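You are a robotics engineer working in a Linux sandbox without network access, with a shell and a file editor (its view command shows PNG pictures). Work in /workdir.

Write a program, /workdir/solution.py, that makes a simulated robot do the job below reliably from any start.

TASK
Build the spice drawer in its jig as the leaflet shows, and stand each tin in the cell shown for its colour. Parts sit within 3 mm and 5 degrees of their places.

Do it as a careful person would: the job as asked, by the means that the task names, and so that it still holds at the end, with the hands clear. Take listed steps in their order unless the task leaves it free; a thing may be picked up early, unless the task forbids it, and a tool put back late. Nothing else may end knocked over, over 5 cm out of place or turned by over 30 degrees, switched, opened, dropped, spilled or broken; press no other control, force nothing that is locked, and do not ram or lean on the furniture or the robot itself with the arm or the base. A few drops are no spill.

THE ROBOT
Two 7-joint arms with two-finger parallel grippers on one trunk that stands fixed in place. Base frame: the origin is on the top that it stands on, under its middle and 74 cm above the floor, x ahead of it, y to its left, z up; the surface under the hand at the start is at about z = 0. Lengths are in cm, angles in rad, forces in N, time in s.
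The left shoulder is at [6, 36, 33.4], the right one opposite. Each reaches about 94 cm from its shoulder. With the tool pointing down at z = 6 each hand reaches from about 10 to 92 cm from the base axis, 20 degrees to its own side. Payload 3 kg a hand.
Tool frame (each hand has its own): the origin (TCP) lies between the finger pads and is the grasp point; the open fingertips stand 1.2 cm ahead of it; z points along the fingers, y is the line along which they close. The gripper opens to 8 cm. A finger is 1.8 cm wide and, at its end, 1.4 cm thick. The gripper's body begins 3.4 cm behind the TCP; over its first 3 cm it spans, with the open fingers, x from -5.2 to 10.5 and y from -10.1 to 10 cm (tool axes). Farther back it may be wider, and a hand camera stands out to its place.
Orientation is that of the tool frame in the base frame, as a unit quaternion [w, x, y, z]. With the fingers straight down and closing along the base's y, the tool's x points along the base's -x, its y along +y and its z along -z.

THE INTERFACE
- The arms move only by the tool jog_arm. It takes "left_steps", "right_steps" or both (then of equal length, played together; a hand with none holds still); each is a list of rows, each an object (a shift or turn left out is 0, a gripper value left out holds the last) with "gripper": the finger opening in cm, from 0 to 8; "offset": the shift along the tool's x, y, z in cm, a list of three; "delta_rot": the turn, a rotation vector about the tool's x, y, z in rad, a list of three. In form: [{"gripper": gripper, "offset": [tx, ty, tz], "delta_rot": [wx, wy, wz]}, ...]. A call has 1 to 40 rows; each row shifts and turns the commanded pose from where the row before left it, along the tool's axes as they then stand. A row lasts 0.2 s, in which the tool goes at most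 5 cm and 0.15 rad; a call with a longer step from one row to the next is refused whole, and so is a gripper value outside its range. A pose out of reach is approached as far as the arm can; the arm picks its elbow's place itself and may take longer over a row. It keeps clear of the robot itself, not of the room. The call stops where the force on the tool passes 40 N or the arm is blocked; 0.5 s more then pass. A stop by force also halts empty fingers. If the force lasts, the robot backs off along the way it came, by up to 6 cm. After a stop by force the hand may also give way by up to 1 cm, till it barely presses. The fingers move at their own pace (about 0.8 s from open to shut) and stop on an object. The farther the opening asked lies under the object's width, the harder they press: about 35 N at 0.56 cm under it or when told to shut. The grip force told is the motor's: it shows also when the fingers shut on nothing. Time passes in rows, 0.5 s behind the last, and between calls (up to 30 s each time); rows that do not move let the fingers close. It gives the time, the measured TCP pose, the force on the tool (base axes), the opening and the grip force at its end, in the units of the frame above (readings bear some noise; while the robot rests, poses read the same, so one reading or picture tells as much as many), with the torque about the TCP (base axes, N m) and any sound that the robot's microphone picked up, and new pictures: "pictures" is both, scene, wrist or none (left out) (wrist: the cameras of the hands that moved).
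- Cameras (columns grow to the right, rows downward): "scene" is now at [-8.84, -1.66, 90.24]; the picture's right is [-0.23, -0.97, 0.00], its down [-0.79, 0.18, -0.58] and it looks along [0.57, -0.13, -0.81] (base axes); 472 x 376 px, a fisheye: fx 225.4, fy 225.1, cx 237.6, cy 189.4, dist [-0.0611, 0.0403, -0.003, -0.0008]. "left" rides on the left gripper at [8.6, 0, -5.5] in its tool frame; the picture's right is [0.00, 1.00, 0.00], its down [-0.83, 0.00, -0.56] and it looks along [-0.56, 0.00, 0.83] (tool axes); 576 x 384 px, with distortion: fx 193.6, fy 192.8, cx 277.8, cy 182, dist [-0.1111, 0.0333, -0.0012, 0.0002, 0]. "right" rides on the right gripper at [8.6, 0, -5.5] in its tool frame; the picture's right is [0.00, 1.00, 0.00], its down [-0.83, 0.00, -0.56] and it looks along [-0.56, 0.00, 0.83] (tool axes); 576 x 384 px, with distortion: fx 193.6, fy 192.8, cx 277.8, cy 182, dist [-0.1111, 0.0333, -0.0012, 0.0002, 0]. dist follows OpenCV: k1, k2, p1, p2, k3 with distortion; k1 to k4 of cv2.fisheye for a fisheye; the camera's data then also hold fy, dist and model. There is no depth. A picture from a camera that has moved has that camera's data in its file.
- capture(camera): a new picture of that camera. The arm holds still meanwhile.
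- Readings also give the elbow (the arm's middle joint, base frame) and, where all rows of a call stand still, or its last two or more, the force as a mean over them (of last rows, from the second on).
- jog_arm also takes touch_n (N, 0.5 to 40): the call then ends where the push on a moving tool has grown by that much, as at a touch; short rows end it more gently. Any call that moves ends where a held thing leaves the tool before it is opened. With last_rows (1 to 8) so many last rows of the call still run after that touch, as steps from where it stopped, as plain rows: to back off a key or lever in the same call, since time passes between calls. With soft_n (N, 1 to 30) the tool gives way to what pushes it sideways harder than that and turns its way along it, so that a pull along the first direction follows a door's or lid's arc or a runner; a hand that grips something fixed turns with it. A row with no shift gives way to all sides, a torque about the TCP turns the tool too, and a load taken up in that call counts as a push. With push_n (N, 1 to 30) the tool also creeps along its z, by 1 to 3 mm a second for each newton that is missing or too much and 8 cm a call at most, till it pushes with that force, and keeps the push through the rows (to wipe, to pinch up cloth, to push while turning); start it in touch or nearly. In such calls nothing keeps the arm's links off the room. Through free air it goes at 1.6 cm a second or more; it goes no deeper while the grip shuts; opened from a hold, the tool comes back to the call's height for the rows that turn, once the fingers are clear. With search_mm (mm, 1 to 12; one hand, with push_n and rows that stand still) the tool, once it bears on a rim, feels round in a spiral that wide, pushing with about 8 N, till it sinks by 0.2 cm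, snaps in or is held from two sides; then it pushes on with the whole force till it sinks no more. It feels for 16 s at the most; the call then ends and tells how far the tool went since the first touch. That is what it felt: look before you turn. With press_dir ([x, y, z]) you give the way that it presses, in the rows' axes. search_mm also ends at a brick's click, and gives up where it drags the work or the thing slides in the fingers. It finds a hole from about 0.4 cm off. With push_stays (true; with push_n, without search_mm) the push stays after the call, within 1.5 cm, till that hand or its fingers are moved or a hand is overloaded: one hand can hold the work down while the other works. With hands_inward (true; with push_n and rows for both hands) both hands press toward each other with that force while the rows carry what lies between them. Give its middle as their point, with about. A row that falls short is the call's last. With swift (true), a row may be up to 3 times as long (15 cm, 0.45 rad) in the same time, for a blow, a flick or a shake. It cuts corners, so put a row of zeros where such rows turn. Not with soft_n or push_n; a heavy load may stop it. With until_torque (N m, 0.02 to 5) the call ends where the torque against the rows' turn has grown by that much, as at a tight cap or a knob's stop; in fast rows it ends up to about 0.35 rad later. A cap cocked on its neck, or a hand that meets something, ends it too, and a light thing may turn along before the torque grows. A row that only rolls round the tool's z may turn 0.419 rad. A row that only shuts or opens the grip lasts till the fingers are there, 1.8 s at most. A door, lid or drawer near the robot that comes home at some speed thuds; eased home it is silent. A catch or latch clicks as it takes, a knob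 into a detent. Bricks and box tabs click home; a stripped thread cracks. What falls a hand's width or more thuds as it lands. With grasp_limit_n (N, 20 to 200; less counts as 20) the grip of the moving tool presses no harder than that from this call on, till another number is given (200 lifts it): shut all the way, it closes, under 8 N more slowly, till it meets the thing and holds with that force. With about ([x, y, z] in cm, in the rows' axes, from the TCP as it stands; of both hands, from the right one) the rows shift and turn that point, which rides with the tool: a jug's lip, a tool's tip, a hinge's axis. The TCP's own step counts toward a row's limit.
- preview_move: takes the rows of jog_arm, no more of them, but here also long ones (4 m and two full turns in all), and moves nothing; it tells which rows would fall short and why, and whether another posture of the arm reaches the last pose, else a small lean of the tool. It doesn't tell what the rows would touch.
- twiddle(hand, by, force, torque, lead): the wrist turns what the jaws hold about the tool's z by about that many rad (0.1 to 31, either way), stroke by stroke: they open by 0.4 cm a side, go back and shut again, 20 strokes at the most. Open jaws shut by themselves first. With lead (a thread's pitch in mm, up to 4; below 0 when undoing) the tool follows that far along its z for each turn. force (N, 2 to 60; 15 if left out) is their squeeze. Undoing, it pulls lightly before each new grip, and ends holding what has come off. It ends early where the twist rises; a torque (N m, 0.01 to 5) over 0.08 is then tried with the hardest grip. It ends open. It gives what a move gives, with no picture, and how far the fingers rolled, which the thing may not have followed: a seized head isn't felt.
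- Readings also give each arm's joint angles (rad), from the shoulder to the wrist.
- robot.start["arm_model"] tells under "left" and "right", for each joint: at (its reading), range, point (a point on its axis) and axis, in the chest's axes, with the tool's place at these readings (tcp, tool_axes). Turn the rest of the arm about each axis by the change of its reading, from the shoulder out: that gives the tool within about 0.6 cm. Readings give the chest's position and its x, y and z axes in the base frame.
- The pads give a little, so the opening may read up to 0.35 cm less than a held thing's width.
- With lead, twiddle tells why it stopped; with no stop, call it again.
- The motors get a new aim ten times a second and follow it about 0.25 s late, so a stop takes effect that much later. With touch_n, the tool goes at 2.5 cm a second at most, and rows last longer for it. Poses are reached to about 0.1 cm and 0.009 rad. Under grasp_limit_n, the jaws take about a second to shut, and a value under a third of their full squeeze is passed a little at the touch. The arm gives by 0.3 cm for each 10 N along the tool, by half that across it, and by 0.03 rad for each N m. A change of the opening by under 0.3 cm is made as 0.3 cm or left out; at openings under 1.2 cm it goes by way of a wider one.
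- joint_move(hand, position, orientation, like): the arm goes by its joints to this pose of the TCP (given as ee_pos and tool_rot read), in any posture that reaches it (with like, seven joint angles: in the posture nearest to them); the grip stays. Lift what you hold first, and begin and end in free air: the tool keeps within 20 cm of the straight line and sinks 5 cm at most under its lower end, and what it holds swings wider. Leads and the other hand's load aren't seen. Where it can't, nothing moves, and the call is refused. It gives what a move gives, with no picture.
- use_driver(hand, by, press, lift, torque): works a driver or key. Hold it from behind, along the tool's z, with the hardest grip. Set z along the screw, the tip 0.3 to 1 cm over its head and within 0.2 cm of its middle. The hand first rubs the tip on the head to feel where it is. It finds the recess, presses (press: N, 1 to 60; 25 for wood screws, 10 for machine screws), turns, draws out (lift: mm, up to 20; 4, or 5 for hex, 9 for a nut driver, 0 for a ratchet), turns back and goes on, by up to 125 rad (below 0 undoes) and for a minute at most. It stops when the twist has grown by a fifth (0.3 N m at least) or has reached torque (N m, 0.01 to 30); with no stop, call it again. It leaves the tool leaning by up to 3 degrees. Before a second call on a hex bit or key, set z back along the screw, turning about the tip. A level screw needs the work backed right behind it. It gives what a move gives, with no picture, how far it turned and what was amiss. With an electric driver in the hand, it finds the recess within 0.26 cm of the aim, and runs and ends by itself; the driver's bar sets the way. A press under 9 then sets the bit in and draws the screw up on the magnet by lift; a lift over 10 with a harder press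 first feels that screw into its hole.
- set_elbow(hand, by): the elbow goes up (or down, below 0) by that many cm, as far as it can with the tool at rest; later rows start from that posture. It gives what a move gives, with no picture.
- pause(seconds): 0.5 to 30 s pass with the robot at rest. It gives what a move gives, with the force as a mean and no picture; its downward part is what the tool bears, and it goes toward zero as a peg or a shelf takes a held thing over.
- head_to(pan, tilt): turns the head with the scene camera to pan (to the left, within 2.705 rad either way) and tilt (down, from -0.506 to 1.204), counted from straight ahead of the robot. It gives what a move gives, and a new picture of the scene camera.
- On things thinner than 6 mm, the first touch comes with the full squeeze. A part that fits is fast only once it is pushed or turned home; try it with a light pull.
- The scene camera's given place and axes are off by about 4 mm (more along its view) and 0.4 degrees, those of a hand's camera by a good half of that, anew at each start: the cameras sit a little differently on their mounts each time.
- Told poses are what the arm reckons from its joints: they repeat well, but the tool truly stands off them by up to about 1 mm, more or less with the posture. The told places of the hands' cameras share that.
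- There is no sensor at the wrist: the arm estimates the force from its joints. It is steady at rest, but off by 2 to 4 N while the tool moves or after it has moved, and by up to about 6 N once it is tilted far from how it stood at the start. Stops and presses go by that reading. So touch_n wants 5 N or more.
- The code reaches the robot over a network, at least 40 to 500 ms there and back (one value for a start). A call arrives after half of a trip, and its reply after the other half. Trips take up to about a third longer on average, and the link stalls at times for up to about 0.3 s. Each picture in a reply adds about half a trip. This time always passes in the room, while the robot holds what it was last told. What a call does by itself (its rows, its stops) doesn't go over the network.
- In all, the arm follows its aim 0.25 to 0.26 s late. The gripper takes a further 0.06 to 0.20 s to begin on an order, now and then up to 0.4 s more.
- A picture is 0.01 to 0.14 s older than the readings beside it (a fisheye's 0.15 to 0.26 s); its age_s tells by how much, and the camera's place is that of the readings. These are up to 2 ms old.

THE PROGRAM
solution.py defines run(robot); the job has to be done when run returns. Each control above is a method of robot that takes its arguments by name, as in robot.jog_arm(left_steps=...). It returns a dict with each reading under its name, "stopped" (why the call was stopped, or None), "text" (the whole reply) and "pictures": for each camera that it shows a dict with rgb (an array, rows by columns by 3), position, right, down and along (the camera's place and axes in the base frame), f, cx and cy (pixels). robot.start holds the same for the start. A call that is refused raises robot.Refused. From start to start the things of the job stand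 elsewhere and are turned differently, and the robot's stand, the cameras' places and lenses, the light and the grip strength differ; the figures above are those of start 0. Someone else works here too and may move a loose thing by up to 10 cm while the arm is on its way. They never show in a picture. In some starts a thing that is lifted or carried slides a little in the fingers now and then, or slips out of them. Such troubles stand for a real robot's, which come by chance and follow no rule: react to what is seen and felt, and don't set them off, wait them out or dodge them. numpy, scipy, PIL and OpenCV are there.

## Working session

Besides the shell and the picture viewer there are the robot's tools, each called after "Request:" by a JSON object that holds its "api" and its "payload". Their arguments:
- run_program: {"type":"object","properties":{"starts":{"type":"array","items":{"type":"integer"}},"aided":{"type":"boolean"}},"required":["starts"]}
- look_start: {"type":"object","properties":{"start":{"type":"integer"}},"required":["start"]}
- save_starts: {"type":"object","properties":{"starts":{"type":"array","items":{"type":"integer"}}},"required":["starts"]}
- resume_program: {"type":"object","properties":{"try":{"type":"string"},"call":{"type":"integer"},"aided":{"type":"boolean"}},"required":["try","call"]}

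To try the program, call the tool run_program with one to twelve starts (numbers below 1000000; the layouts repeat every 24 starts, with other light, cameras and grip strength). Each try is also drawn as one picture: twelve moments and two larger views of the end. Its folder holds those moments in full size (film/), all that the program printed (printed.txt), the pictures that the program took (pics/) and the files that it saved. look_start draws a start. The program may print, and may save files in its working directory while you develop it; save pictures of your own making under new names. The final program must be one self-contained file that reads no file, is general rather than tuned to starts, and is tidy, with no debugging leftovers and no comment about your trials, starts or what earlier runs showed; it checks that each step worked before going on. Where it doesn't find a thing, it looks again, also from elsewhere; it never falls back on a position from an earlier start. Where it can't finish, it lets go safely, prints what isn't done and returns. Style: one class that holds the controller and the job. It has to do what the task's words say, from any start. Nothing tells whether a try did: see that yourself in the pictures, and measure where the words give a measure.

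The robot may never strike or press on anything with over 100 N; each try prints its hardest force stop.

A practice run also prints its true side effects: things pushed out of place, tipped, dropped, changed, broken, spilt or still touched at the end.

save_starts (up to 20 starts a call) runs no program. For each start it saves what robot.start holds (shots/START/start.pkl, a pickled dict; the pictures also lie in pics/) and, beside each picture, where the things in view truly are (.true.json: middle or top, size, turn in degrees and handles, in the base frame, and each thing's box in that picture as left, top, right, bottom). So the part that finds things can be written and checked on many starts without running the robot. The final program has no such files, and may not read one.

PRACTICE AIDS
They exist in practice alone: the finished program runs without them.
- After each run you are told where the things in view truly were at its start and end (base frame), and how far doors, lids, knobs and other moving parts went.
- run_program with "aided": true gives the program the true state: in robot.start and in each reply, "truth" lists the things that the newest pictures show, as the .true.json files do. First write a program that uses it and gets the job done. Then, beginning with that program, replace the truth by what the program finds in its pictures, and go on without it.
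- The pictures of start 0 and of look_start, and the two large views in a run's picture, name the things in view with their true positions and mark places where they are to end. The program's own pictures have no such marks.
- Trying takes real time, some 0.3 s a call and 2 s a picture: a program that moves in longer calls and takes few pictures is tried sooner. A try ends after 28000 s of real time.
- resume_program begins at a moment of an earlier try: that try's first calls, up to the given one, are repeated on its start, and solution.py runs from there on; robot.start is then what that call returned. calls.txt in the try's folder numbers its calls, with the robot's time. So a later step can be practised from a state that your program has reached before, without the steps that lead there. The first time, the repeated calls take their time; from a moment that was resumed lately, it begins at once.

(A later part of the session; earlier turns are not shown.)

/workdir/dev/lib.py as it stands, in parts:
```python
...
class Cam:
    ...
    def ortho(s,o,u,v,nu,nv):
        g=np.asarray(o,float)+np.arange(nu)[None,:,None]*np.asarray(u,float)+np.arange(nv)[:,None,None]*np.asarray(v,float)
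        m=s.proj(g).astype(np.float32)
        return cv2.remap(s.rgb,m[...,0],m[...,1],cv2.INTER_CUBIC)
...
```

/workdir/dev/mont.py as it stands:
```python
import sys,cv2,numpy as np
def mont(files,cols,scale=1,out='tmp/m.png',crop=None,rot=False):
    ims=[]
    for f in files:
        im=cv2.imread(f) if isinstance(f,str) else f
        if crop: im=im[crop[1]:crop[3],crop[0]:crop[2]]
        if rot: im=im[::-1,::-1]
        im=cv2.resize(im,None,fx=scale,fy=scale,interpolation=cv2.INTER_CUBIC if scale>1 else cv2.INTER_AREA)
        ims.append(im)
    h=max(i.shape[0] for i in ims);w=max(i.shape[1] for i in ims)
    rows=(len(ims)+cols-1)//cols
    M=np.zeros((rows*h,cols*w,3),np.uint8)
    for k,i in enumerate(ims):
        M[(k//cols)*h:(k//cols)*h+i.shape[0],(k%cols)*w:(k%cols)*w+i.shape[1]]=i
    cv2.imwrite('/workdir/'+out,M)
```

View /workdir/tmp/m1.png

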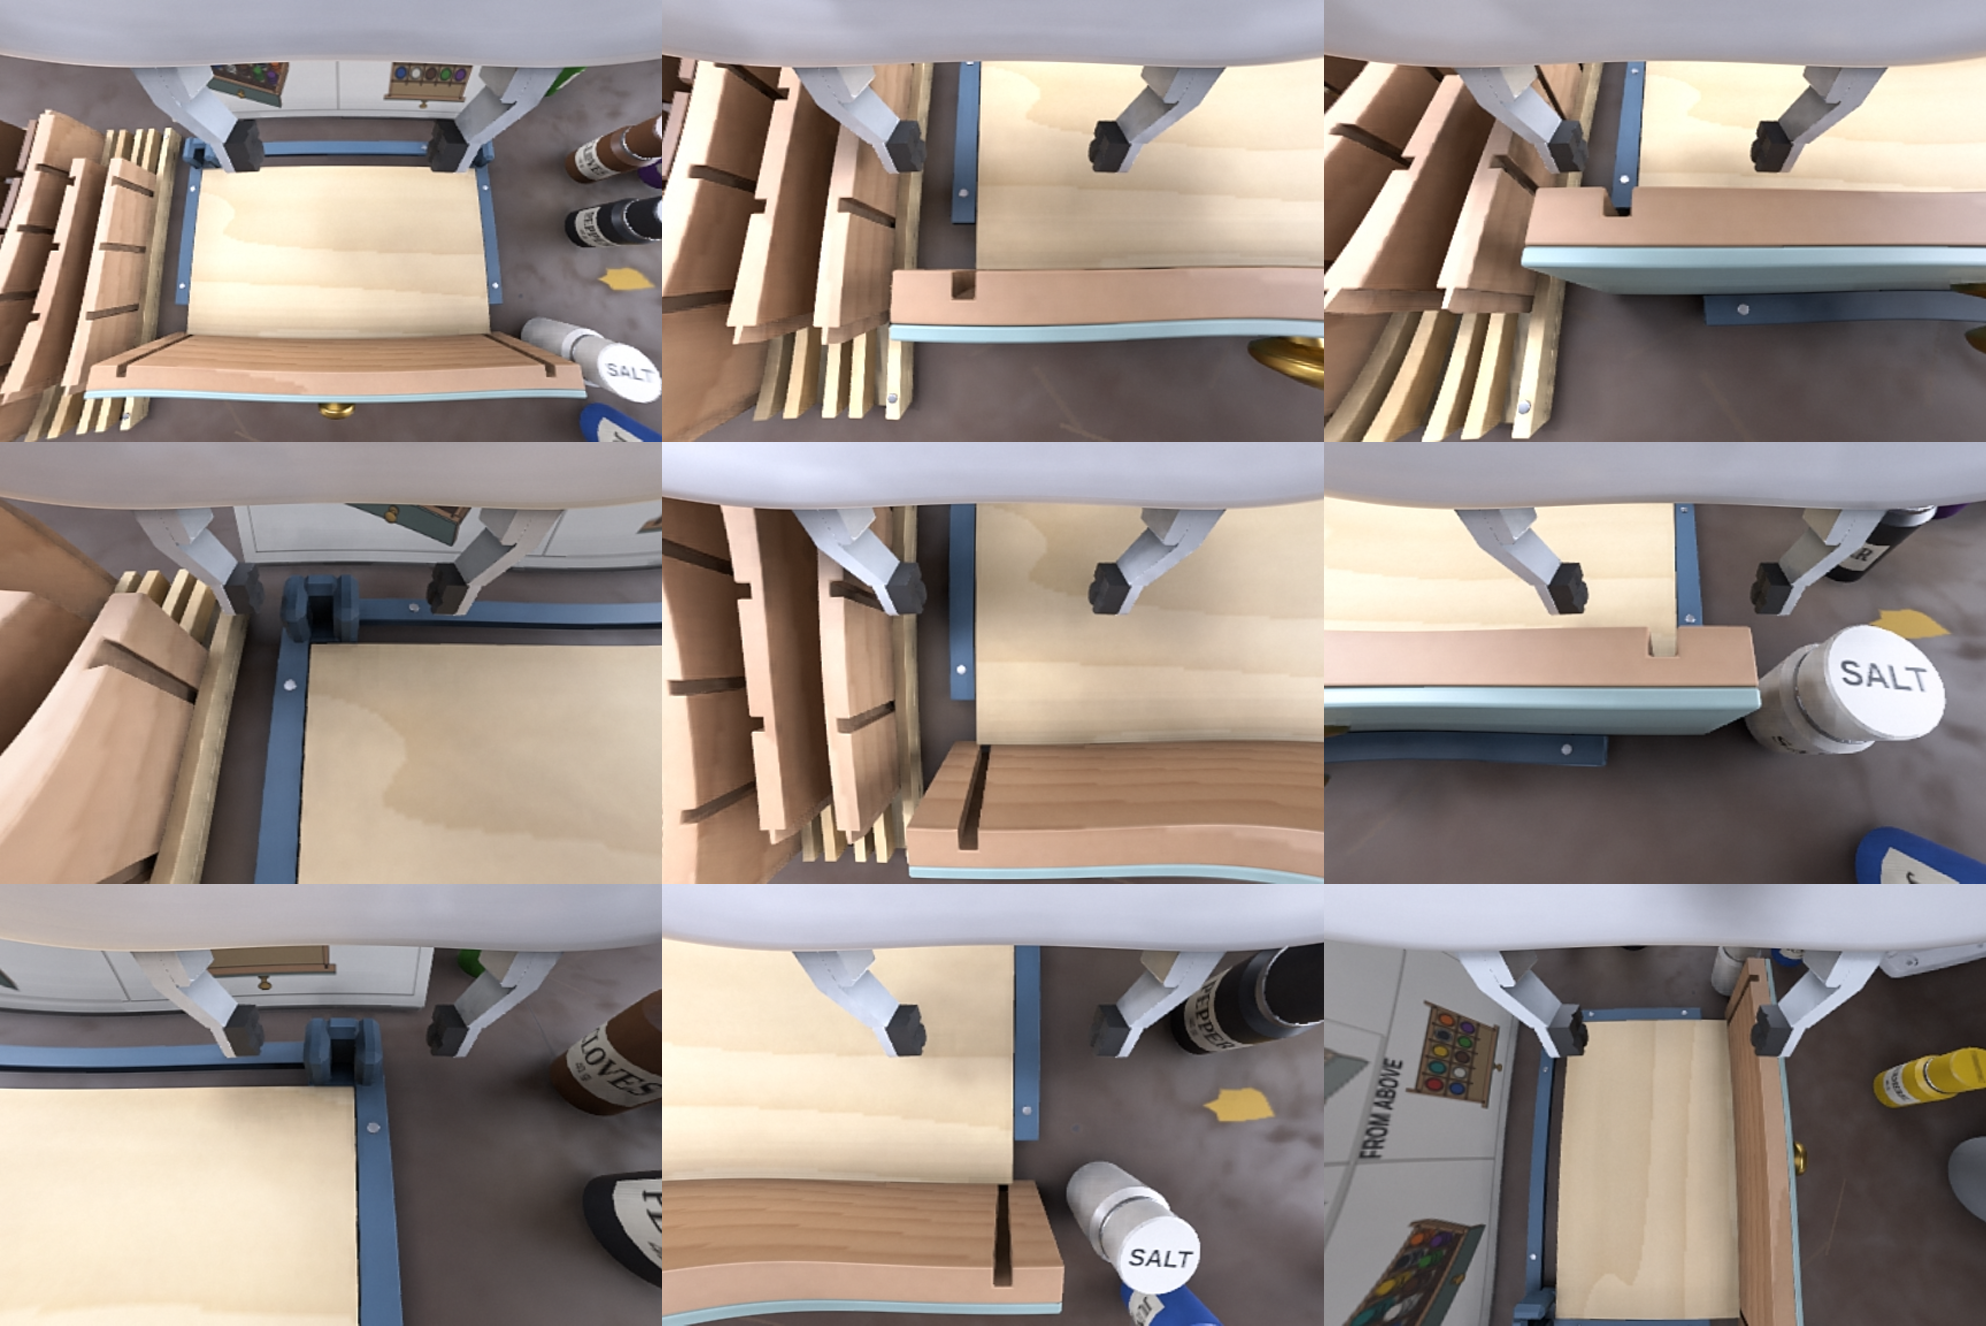

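View /workdir/tmp/m2.png

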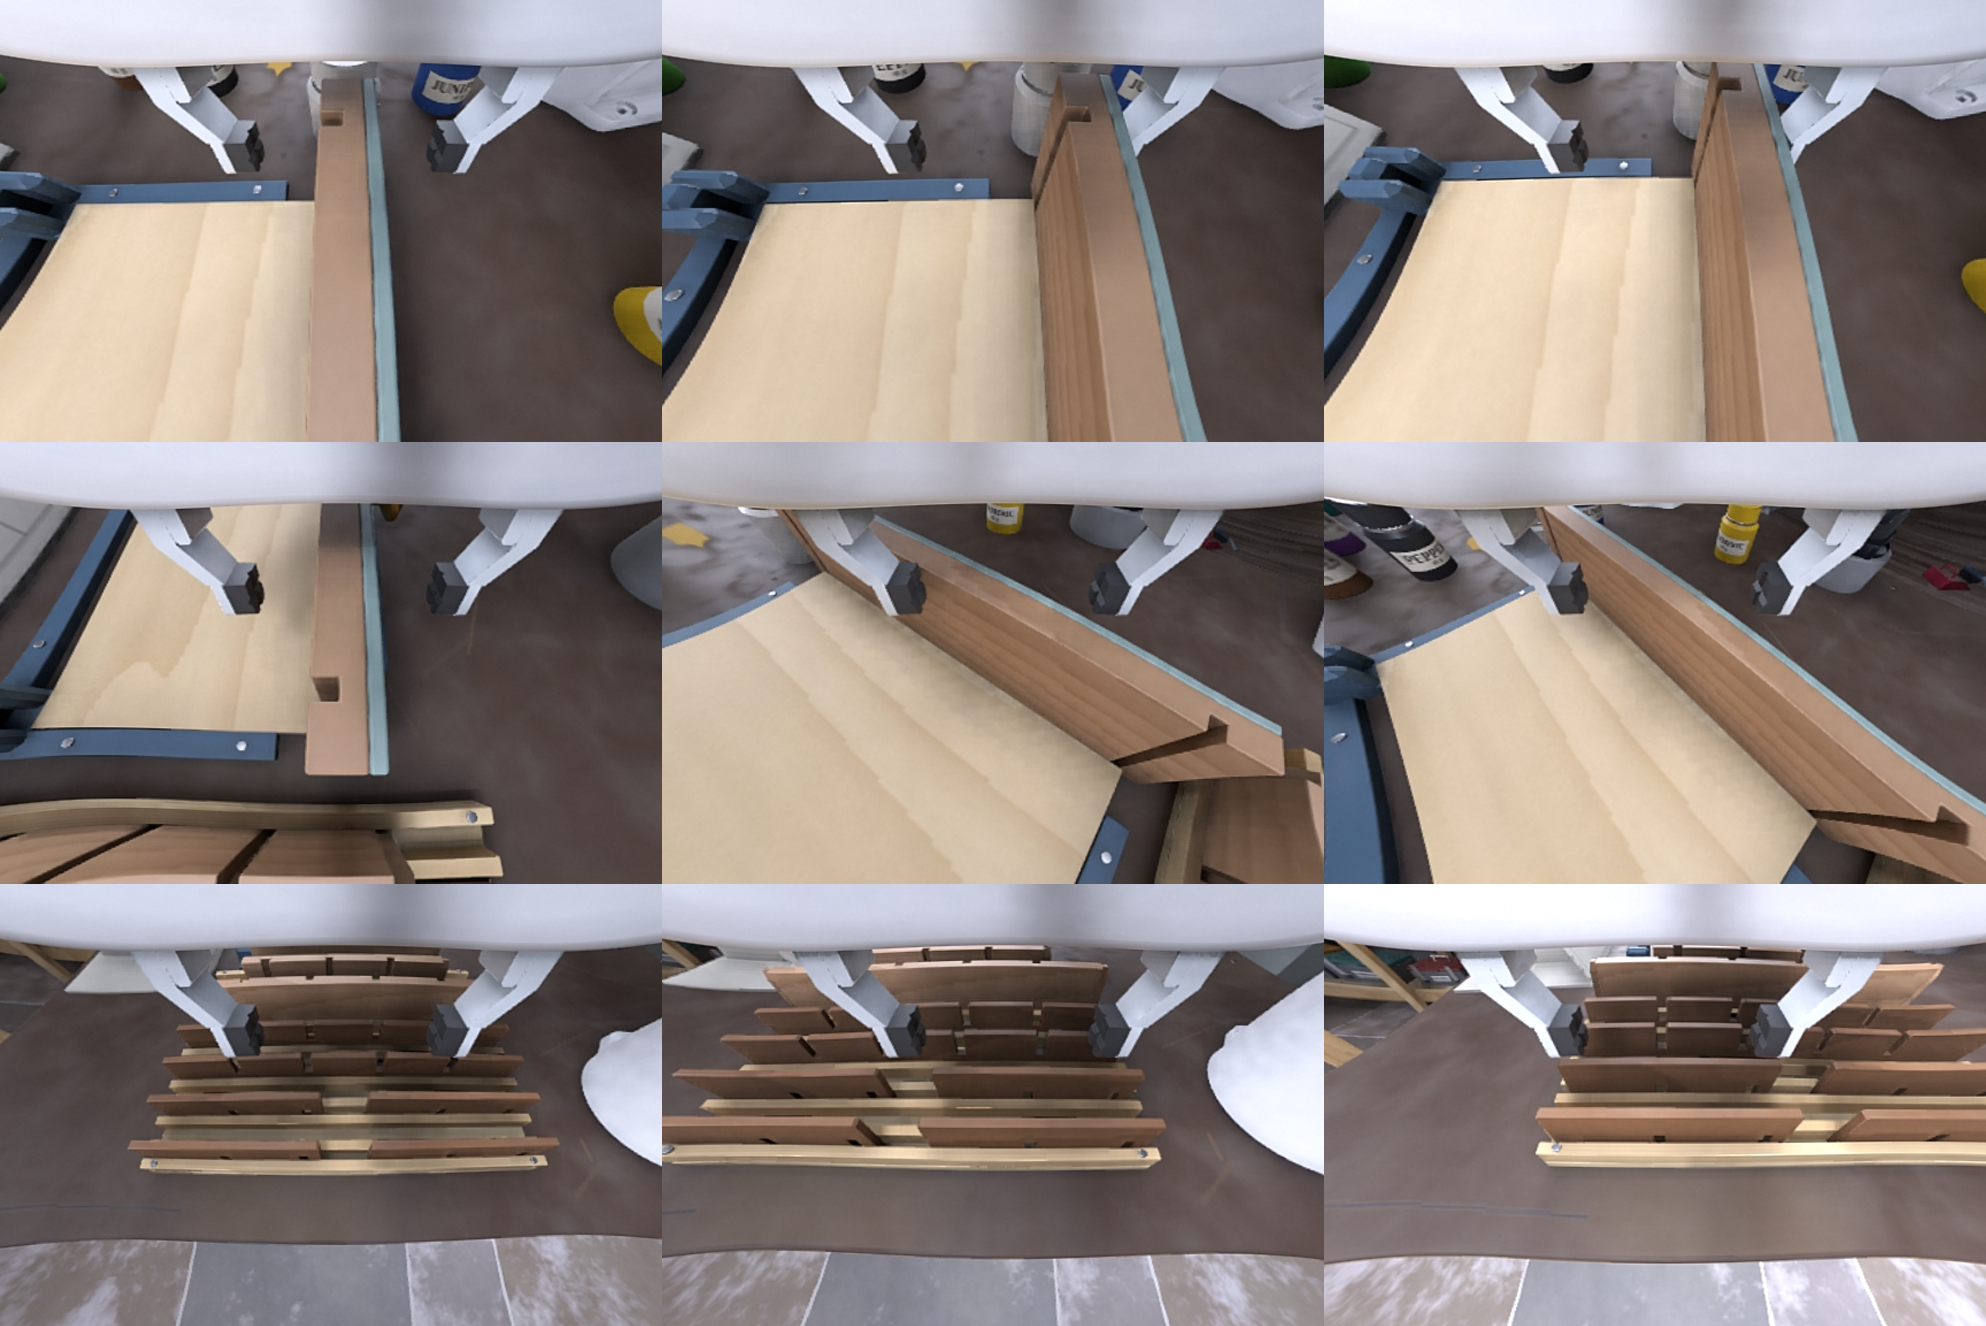

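View /workdir/tmp/m4.png

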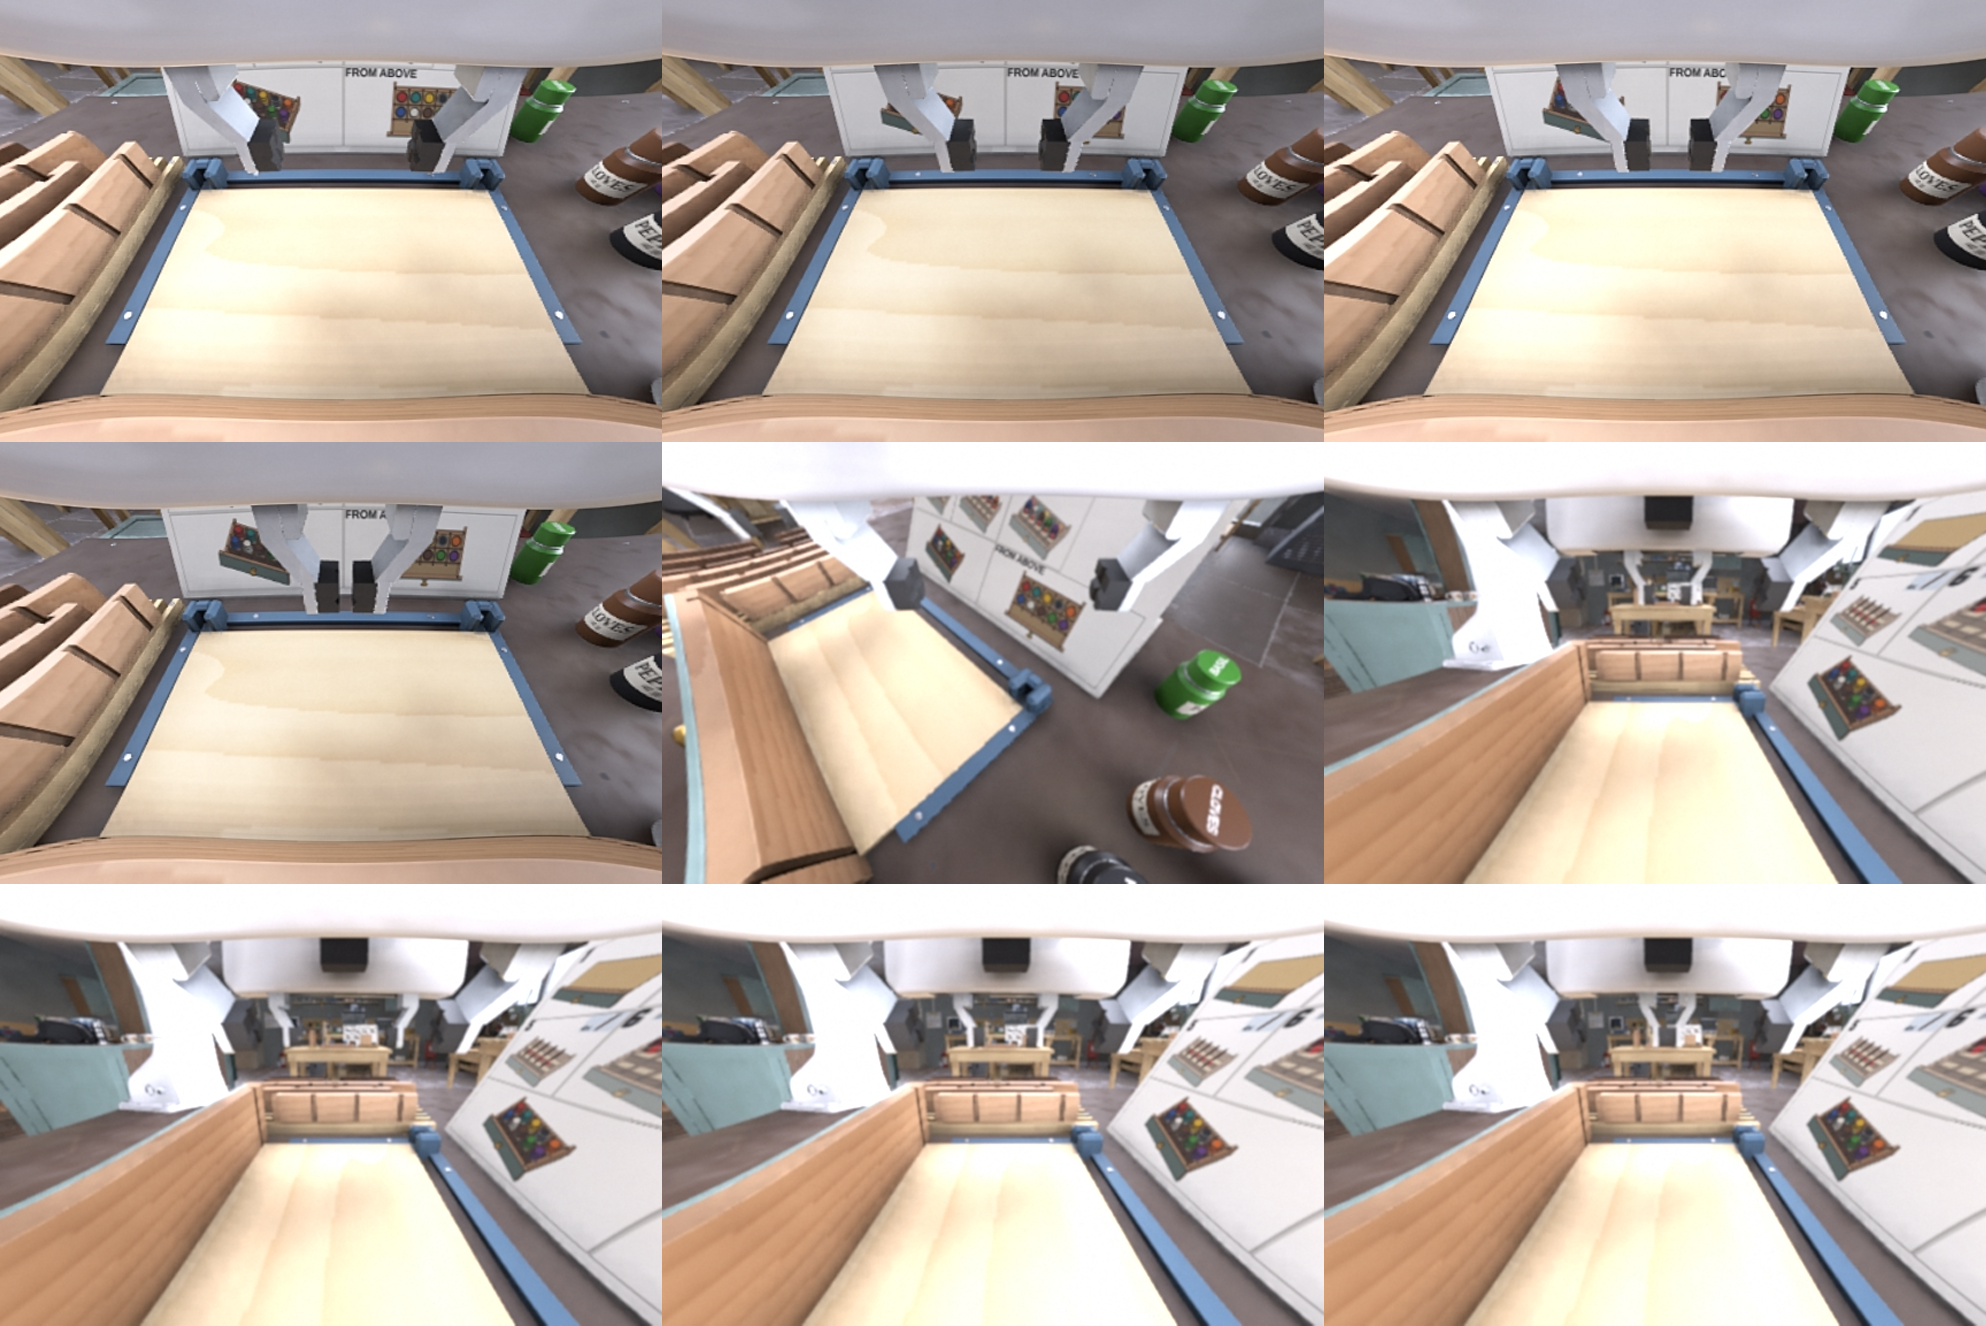

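```bash
cd /workdir; cat runs/004_start6/pics/003_left.json; echo; cat > dev/viz.py <<'E'
import sys; sys.path.insert(0,'/workdir/dev')
from lib import *
from mont import mont
def load(f):
    f=f.replace('.png','').replace('.json','')
    p=json.load(open(f+'.json')); p['rgb']=cv2.imread(f+'.png')[...,::-1].copy()
    return p
def top(c,z,x0,x1,y0,y1,ppc=60,grid=1.0,gain=1):
    nu=int((y1-y0)*ppc); nv=int((x1-x0)*ppc)
    im=c.ortho([x1,y1,z],[0,-1/ppc,0],[-1/ppc,0,0],nu,nv)[...,::-1].copy()
    im=np.clip(im.astype(float)*gain,0,255).astype(np.uint8)
    for x in np.arange(np.ceil(x0/grid)*grid,x1,grid):
        v=int(round((x1-x)*ppc)); cv2.line(im,(0,v),(12,v),(0,0,255),1); cv2.putText(im,f'{x:g}',(14,v+4),0,0.4,(0,0,255),1)
        for y in np.arange(np.ceil(y0/grid)*grid,y1,grid): cv2.circle(im,(int(round((y1-y)*ppc)),v),1,(0,255,0),-1)
    for y in np.arange(np.ceil(y0/grid)*grid,y1,grid):
        u=int(round((y1-y)*ppc)); cv2.line(im,(u,0),(u,12),(0,0,255),1); cv2.putText(im,f'{y:g}',(u-8,24),0,0.4,(0,0,255),1)
    return im
def side(c,y,x0,x1,z0,z1,ppc=60,ax=0,gain=1):
    nu=int((x1-x0)*ppc); nv=int((z1-z0)*ppc)
    o=[x0,y,z1] if ax==0 else [y,x0,z1]; u=[1/ppc,0,0] if ax==0 else [0,1/ppc,0]
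    im=c.ortho(o,u,[0,0,-1/ppc],nu,nv)[...,::-1].copy()
    im=np.clip(im.astype(float)*gain,0,255).astype(np.uint8)
    for z in np.arange(np.ceil(z0),z1):
        v=int(round((z1-z)*ppc)); cv2.putText(im,f'{z:g}',(4,v+4),0,0.4,(0,0,255),1)
        for x in np.arange(np.ceil(x0),x1): cv2.circle(im,(int(round((x-x0)*ppc)),v),1,(0,255,0),-1)
    for x in np.arange(np.ceil(x0),x1):
        cv2.putText(im,f'{x:g}',(int((x-x0)*ppc)-8,14),0,0.4,(0,0,255),1)
    return im
E
python3 - <<'E'
import sys; sys.path.insert(0,'dev')
from viz import *
P='runs/004_start6/pics/'
c=Cam(load(P+'003_left'))
c2=Cam(load(P+'014_left'))
mont([top(c,1.0,24,56,-25,18,22,2),top(c2,1.0,24,56,-25,18,22,2),top(c,7.6,24,56,-25,18,22,2),top(c2,7.6,24,56,-25,18,22,2)],2,1,'tmp/m1.png')
for i in range(24):
    d=pickle.load(open(f'shots/{i}/start.pkl','rb'))
    print(i,[(h,d['pictures'][h]['f'],d['pictures'][h]['cx'],d['pictures'][h]['cy'],d['pictures'][h]['dist'].tolist()) for h in ['left','right']])
E
```

```text
{"position": [37.16, -3.72, 24.09], "right": [0.0012, 1.0, 0.0022], "down": [0.9873, -0.0015, 0.1587], "along": [0.1587, 0.002, -0.9873], "f": 193.6, "cx": 277.8, "cy": 182.0, "fy": 192.8, "dist": [-0.1111, 0.0333, -0.0012, 0.0002, 0], "model": "radial", "age_s": 0.107}
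0 [('left', 193.6, 277.8, 182.0, [-0.1111, 0.0333, -0.0012, 0.0002, 0.0]), ('right', 193.6, 277.8, 182.0, [-0.1111, 0.0333, -0.0012, 0.0002, 0.0])]
1 [('left', 193.6, 277.8, 182.0, [-0.1111, 0.0333, -0.0012, 0.0002, 0.0]), ('right', 193.6, 277.8, 182.0, [-0.1111, 0.0333, -0.0012, 0.0002, 0.0])]
2 [('left', 193.6, 277.8, 182.0, [-0.1111, 0.0333, -0.0012, 0.0002, 0.0]), ('right', 193.6, 277.8, 182.0, [-0.1111, 0.0333, -0.0012, 0.0002, 0.0])]
3 [('left', 193.6, 277.8, 182.0, [-0.1111, 0.0333, -0.0012, 0.0002, 0.0]), ('right', 193.6, 277.8, 182.0, [-0.1111, 0.0333, -0.0012, 0.0002, 0.0])]
4 [('left', 193.6, 277.8, 182.0, [-0.1111, 0.0333, -0.0012, 0.0002, 0.0]), ('right', 193.6, 277.8, 182.0, [-0.1111, 0.0333, -0.0012, 0.0002, 0.0])]
5 [('left', 193.6, 277.8, 182.0, [-0.1111, 0.0333, -0.0012, 0.0002, 0.0]), ('right', 193.6, 277.8, 182.0, [-0.1111, 0.0333, -0.0012, 0.0002, 0.0])]
6 [('left', 193.6, 277.8, 182.0, [-0.1111, 0.0333, -0.0012, 0.0002, 0.0]), ('right', 193.6, 277.8, 182.0, [-0.1111, 0.0333, -0.0012, 0.0002, 0.0])]
7 [('left', 193.6, 277.8, 182.0, [-0.1111, 0.0333, -0.0012, 0.0002, 0.0]), ('right', 193.6, 277.8, 182.0, [-0.1111, 0.0333, -0.0012, 0.0002, 0.0])]
8 [('left', 193.6, 277.8, 182.0, [-0.1111, 0.0333, -0.0012, 0.0002, 0.0]), ('right', 193.6, 277.8, 182.0, [-0.1111, 0.0333, -0.0012, 0.0002, 0.0])]
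9 [('left', 193.6, 277.8, 182.0, [-0.1111, 0.0333, -0.0012, 0.0002, 0.0]), ('right', 193.6, 277.8, 182.0, [-0.1111, 0.0333, -0.0012, 0.0002, 0.0])]
10 [('left', 193.6, 277.8, 182.0, [-0.1111, 0.0333, -0.0012, 0.0002, 0.0]), ('right', 193.6, 277.8, 182.0, [-0.1111, 0.0333, -0.0012, 0.0002, 0.0])]
11 [('left', 193.6, 277.8, 182.0, [-0.1111, 0.0333, -0.0012, 0.0002, 0.0]), ('right', 193.6, 277.8, 182.0, [-0.1111, 0.0333, -0.0012, 0.0002, 0.0])]
12 [('left', 193.6, 277.8, 182.0, [-0.1111, 0.0333, -0.0012, 0.0002, 0.0]), ('right', 193.6, 277.8, 182.0, [-0.1111, 0.0333, -0.0012, 0.0002, 0.0])]
13 [('left', 193.6, 277.8, 182.0, [-0.1111, 0.0333, -0.0012, 0.0002, 0.0]), ('right', 193.6, 277.8, 182.0, [-0.1111, 0.0333, -0.0012, 0.0002, 0.0])]
14 [('left', 193.6, 277.8, 182.0, [-0.1111, 0.0333, -0.0012, 0.0002, 0.0]), ('right', 193.6, 277.8, 182.0, [-0.1111, 0.0333, -0.0012, 0.0002, 0.0])]
15 [('left', 193.6, 277.8, 182.0, [-0.1111, 0.0333, -0.0012, 0.0002, 0.0]), ('right', 193.6, 277.8, 182.0, [-0.1111, 0.0333, -0.0012, 0.0002, 0.0])]
16 [('left', 193.6, 277.8, 182.0, [-0.1111, 0.0333, -0.0012, 0.0002, 0.0]), ('right', 193.6, 277.8, 182.0, [-0.1111, 0.0333, -0.0012, 0.0002, 0.0])]
17 [('left', 193.6, 277.8, 182.0, [-0.1111, 0.0333, -0.0012, 0.0002, 0.0]), ('right', 193.6, 277.8, 182.0, [-0.1111, 0.0333, -0.0012, 0.0002, 0.0])]
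18 [('left', 193.6, 277.8, 182.0, [-0.1111, 0.0333, -0.0012, 0.0002, 0.0]), ('right', 193.6, 277.8, 182.0, [-0.1111, 0.0333, -0.0012, 0.0002, 0.0])]
19 [('left', 193.6, 277.8, 182.0, [-0.1111, 0.0333, -0.0012, 0.0002, 0.0]), ('right', 193.6, 277.8, 182.0, [-0.1111, 0.0333, -0.0012, 0.0002, 0.0])]
20 [('left', 193.6, 277.8, 182.0, [-0.1111, 0.0333, -0.0012, 0.0002, 0.0]), ('right', 193.6, 277.8, 182.0, [-0.1111, 0.0333, -0.0012, 0.0002, 0.0])]
21 [('left', 193.6, 277.8, 182.0, [-0.1111, 0.0333, -0.0012, 0.0002, 0.0]), ('right', 193.6, 277.8, 182.0, [-0.1111, 0.0333, -0.0012, 0.0002, 0.0])]
22 [('left', 193.6, 277.8, 182.0, [-0.1111, 0.0333, -0.0012, 0.0002, 0.0]), ('right', 193.6, 277.8, 182.0, [-0.1111, 0.0333, -0.0012, 0.0002, 0.0])]
23 [('left', 193.6, 277.8, 182.0, [-0.1111, 0.0333, -0.0012, 0.0002, 0.0]), ('right', 193.6, 277.8, 182.0, [-0.1111, 0.0333, -0.0012, 0.0002, 0.0])]
```

View /workdir/tmp/m1.png

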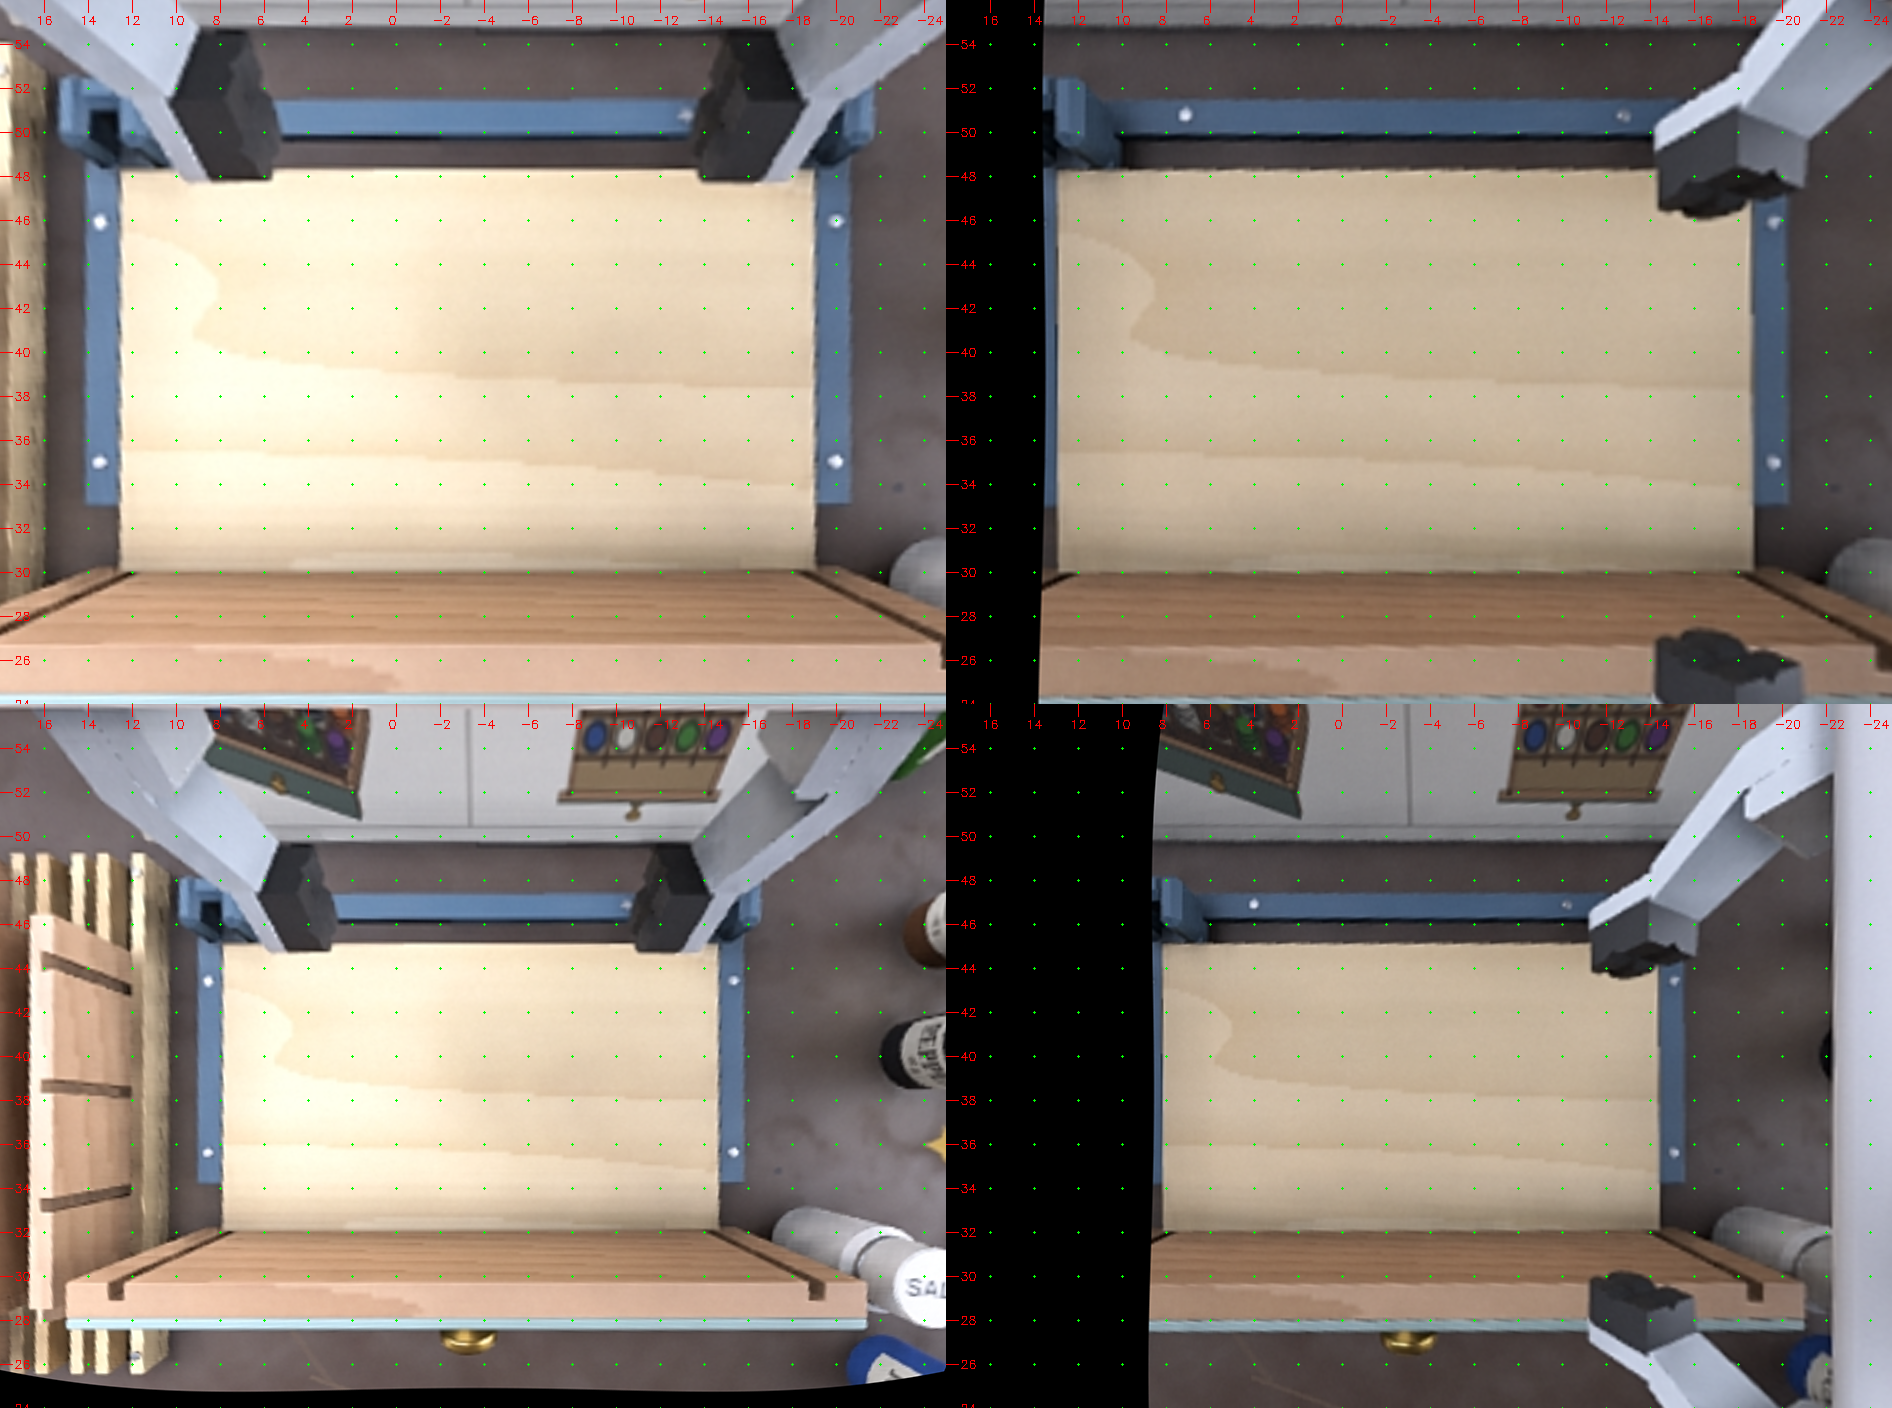

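```bash
cd /workdir; python3 - <<'E'
import sys; sys.path.insert(0,'dev')
from viz import *
P='runs/004_start6/pics/'
L=lambda n: Cam(load(P+n+'_left'))
mont([top(L('005'),8.2,27,32,8,16,90),top(L('020'),8.2,27,32,8,16,90),top(L('006'),8.2,27,32,8,16,90),top(L('010'),8.2,27,32,-22,-14,90),top(L('007'),3,47,53,8,16,90,gain=2.5),top(L('011'),3,47,53,-22,-14,90,gain=2.5)],2,1,'tmp/m1.png')
import glob
F=sorted(glob.glob(P+'*_left.png'))[1:]
mont(F[18:27],3,1.15,'tmp/m3.png',rot=True)
E
```

```text
(no output)
```

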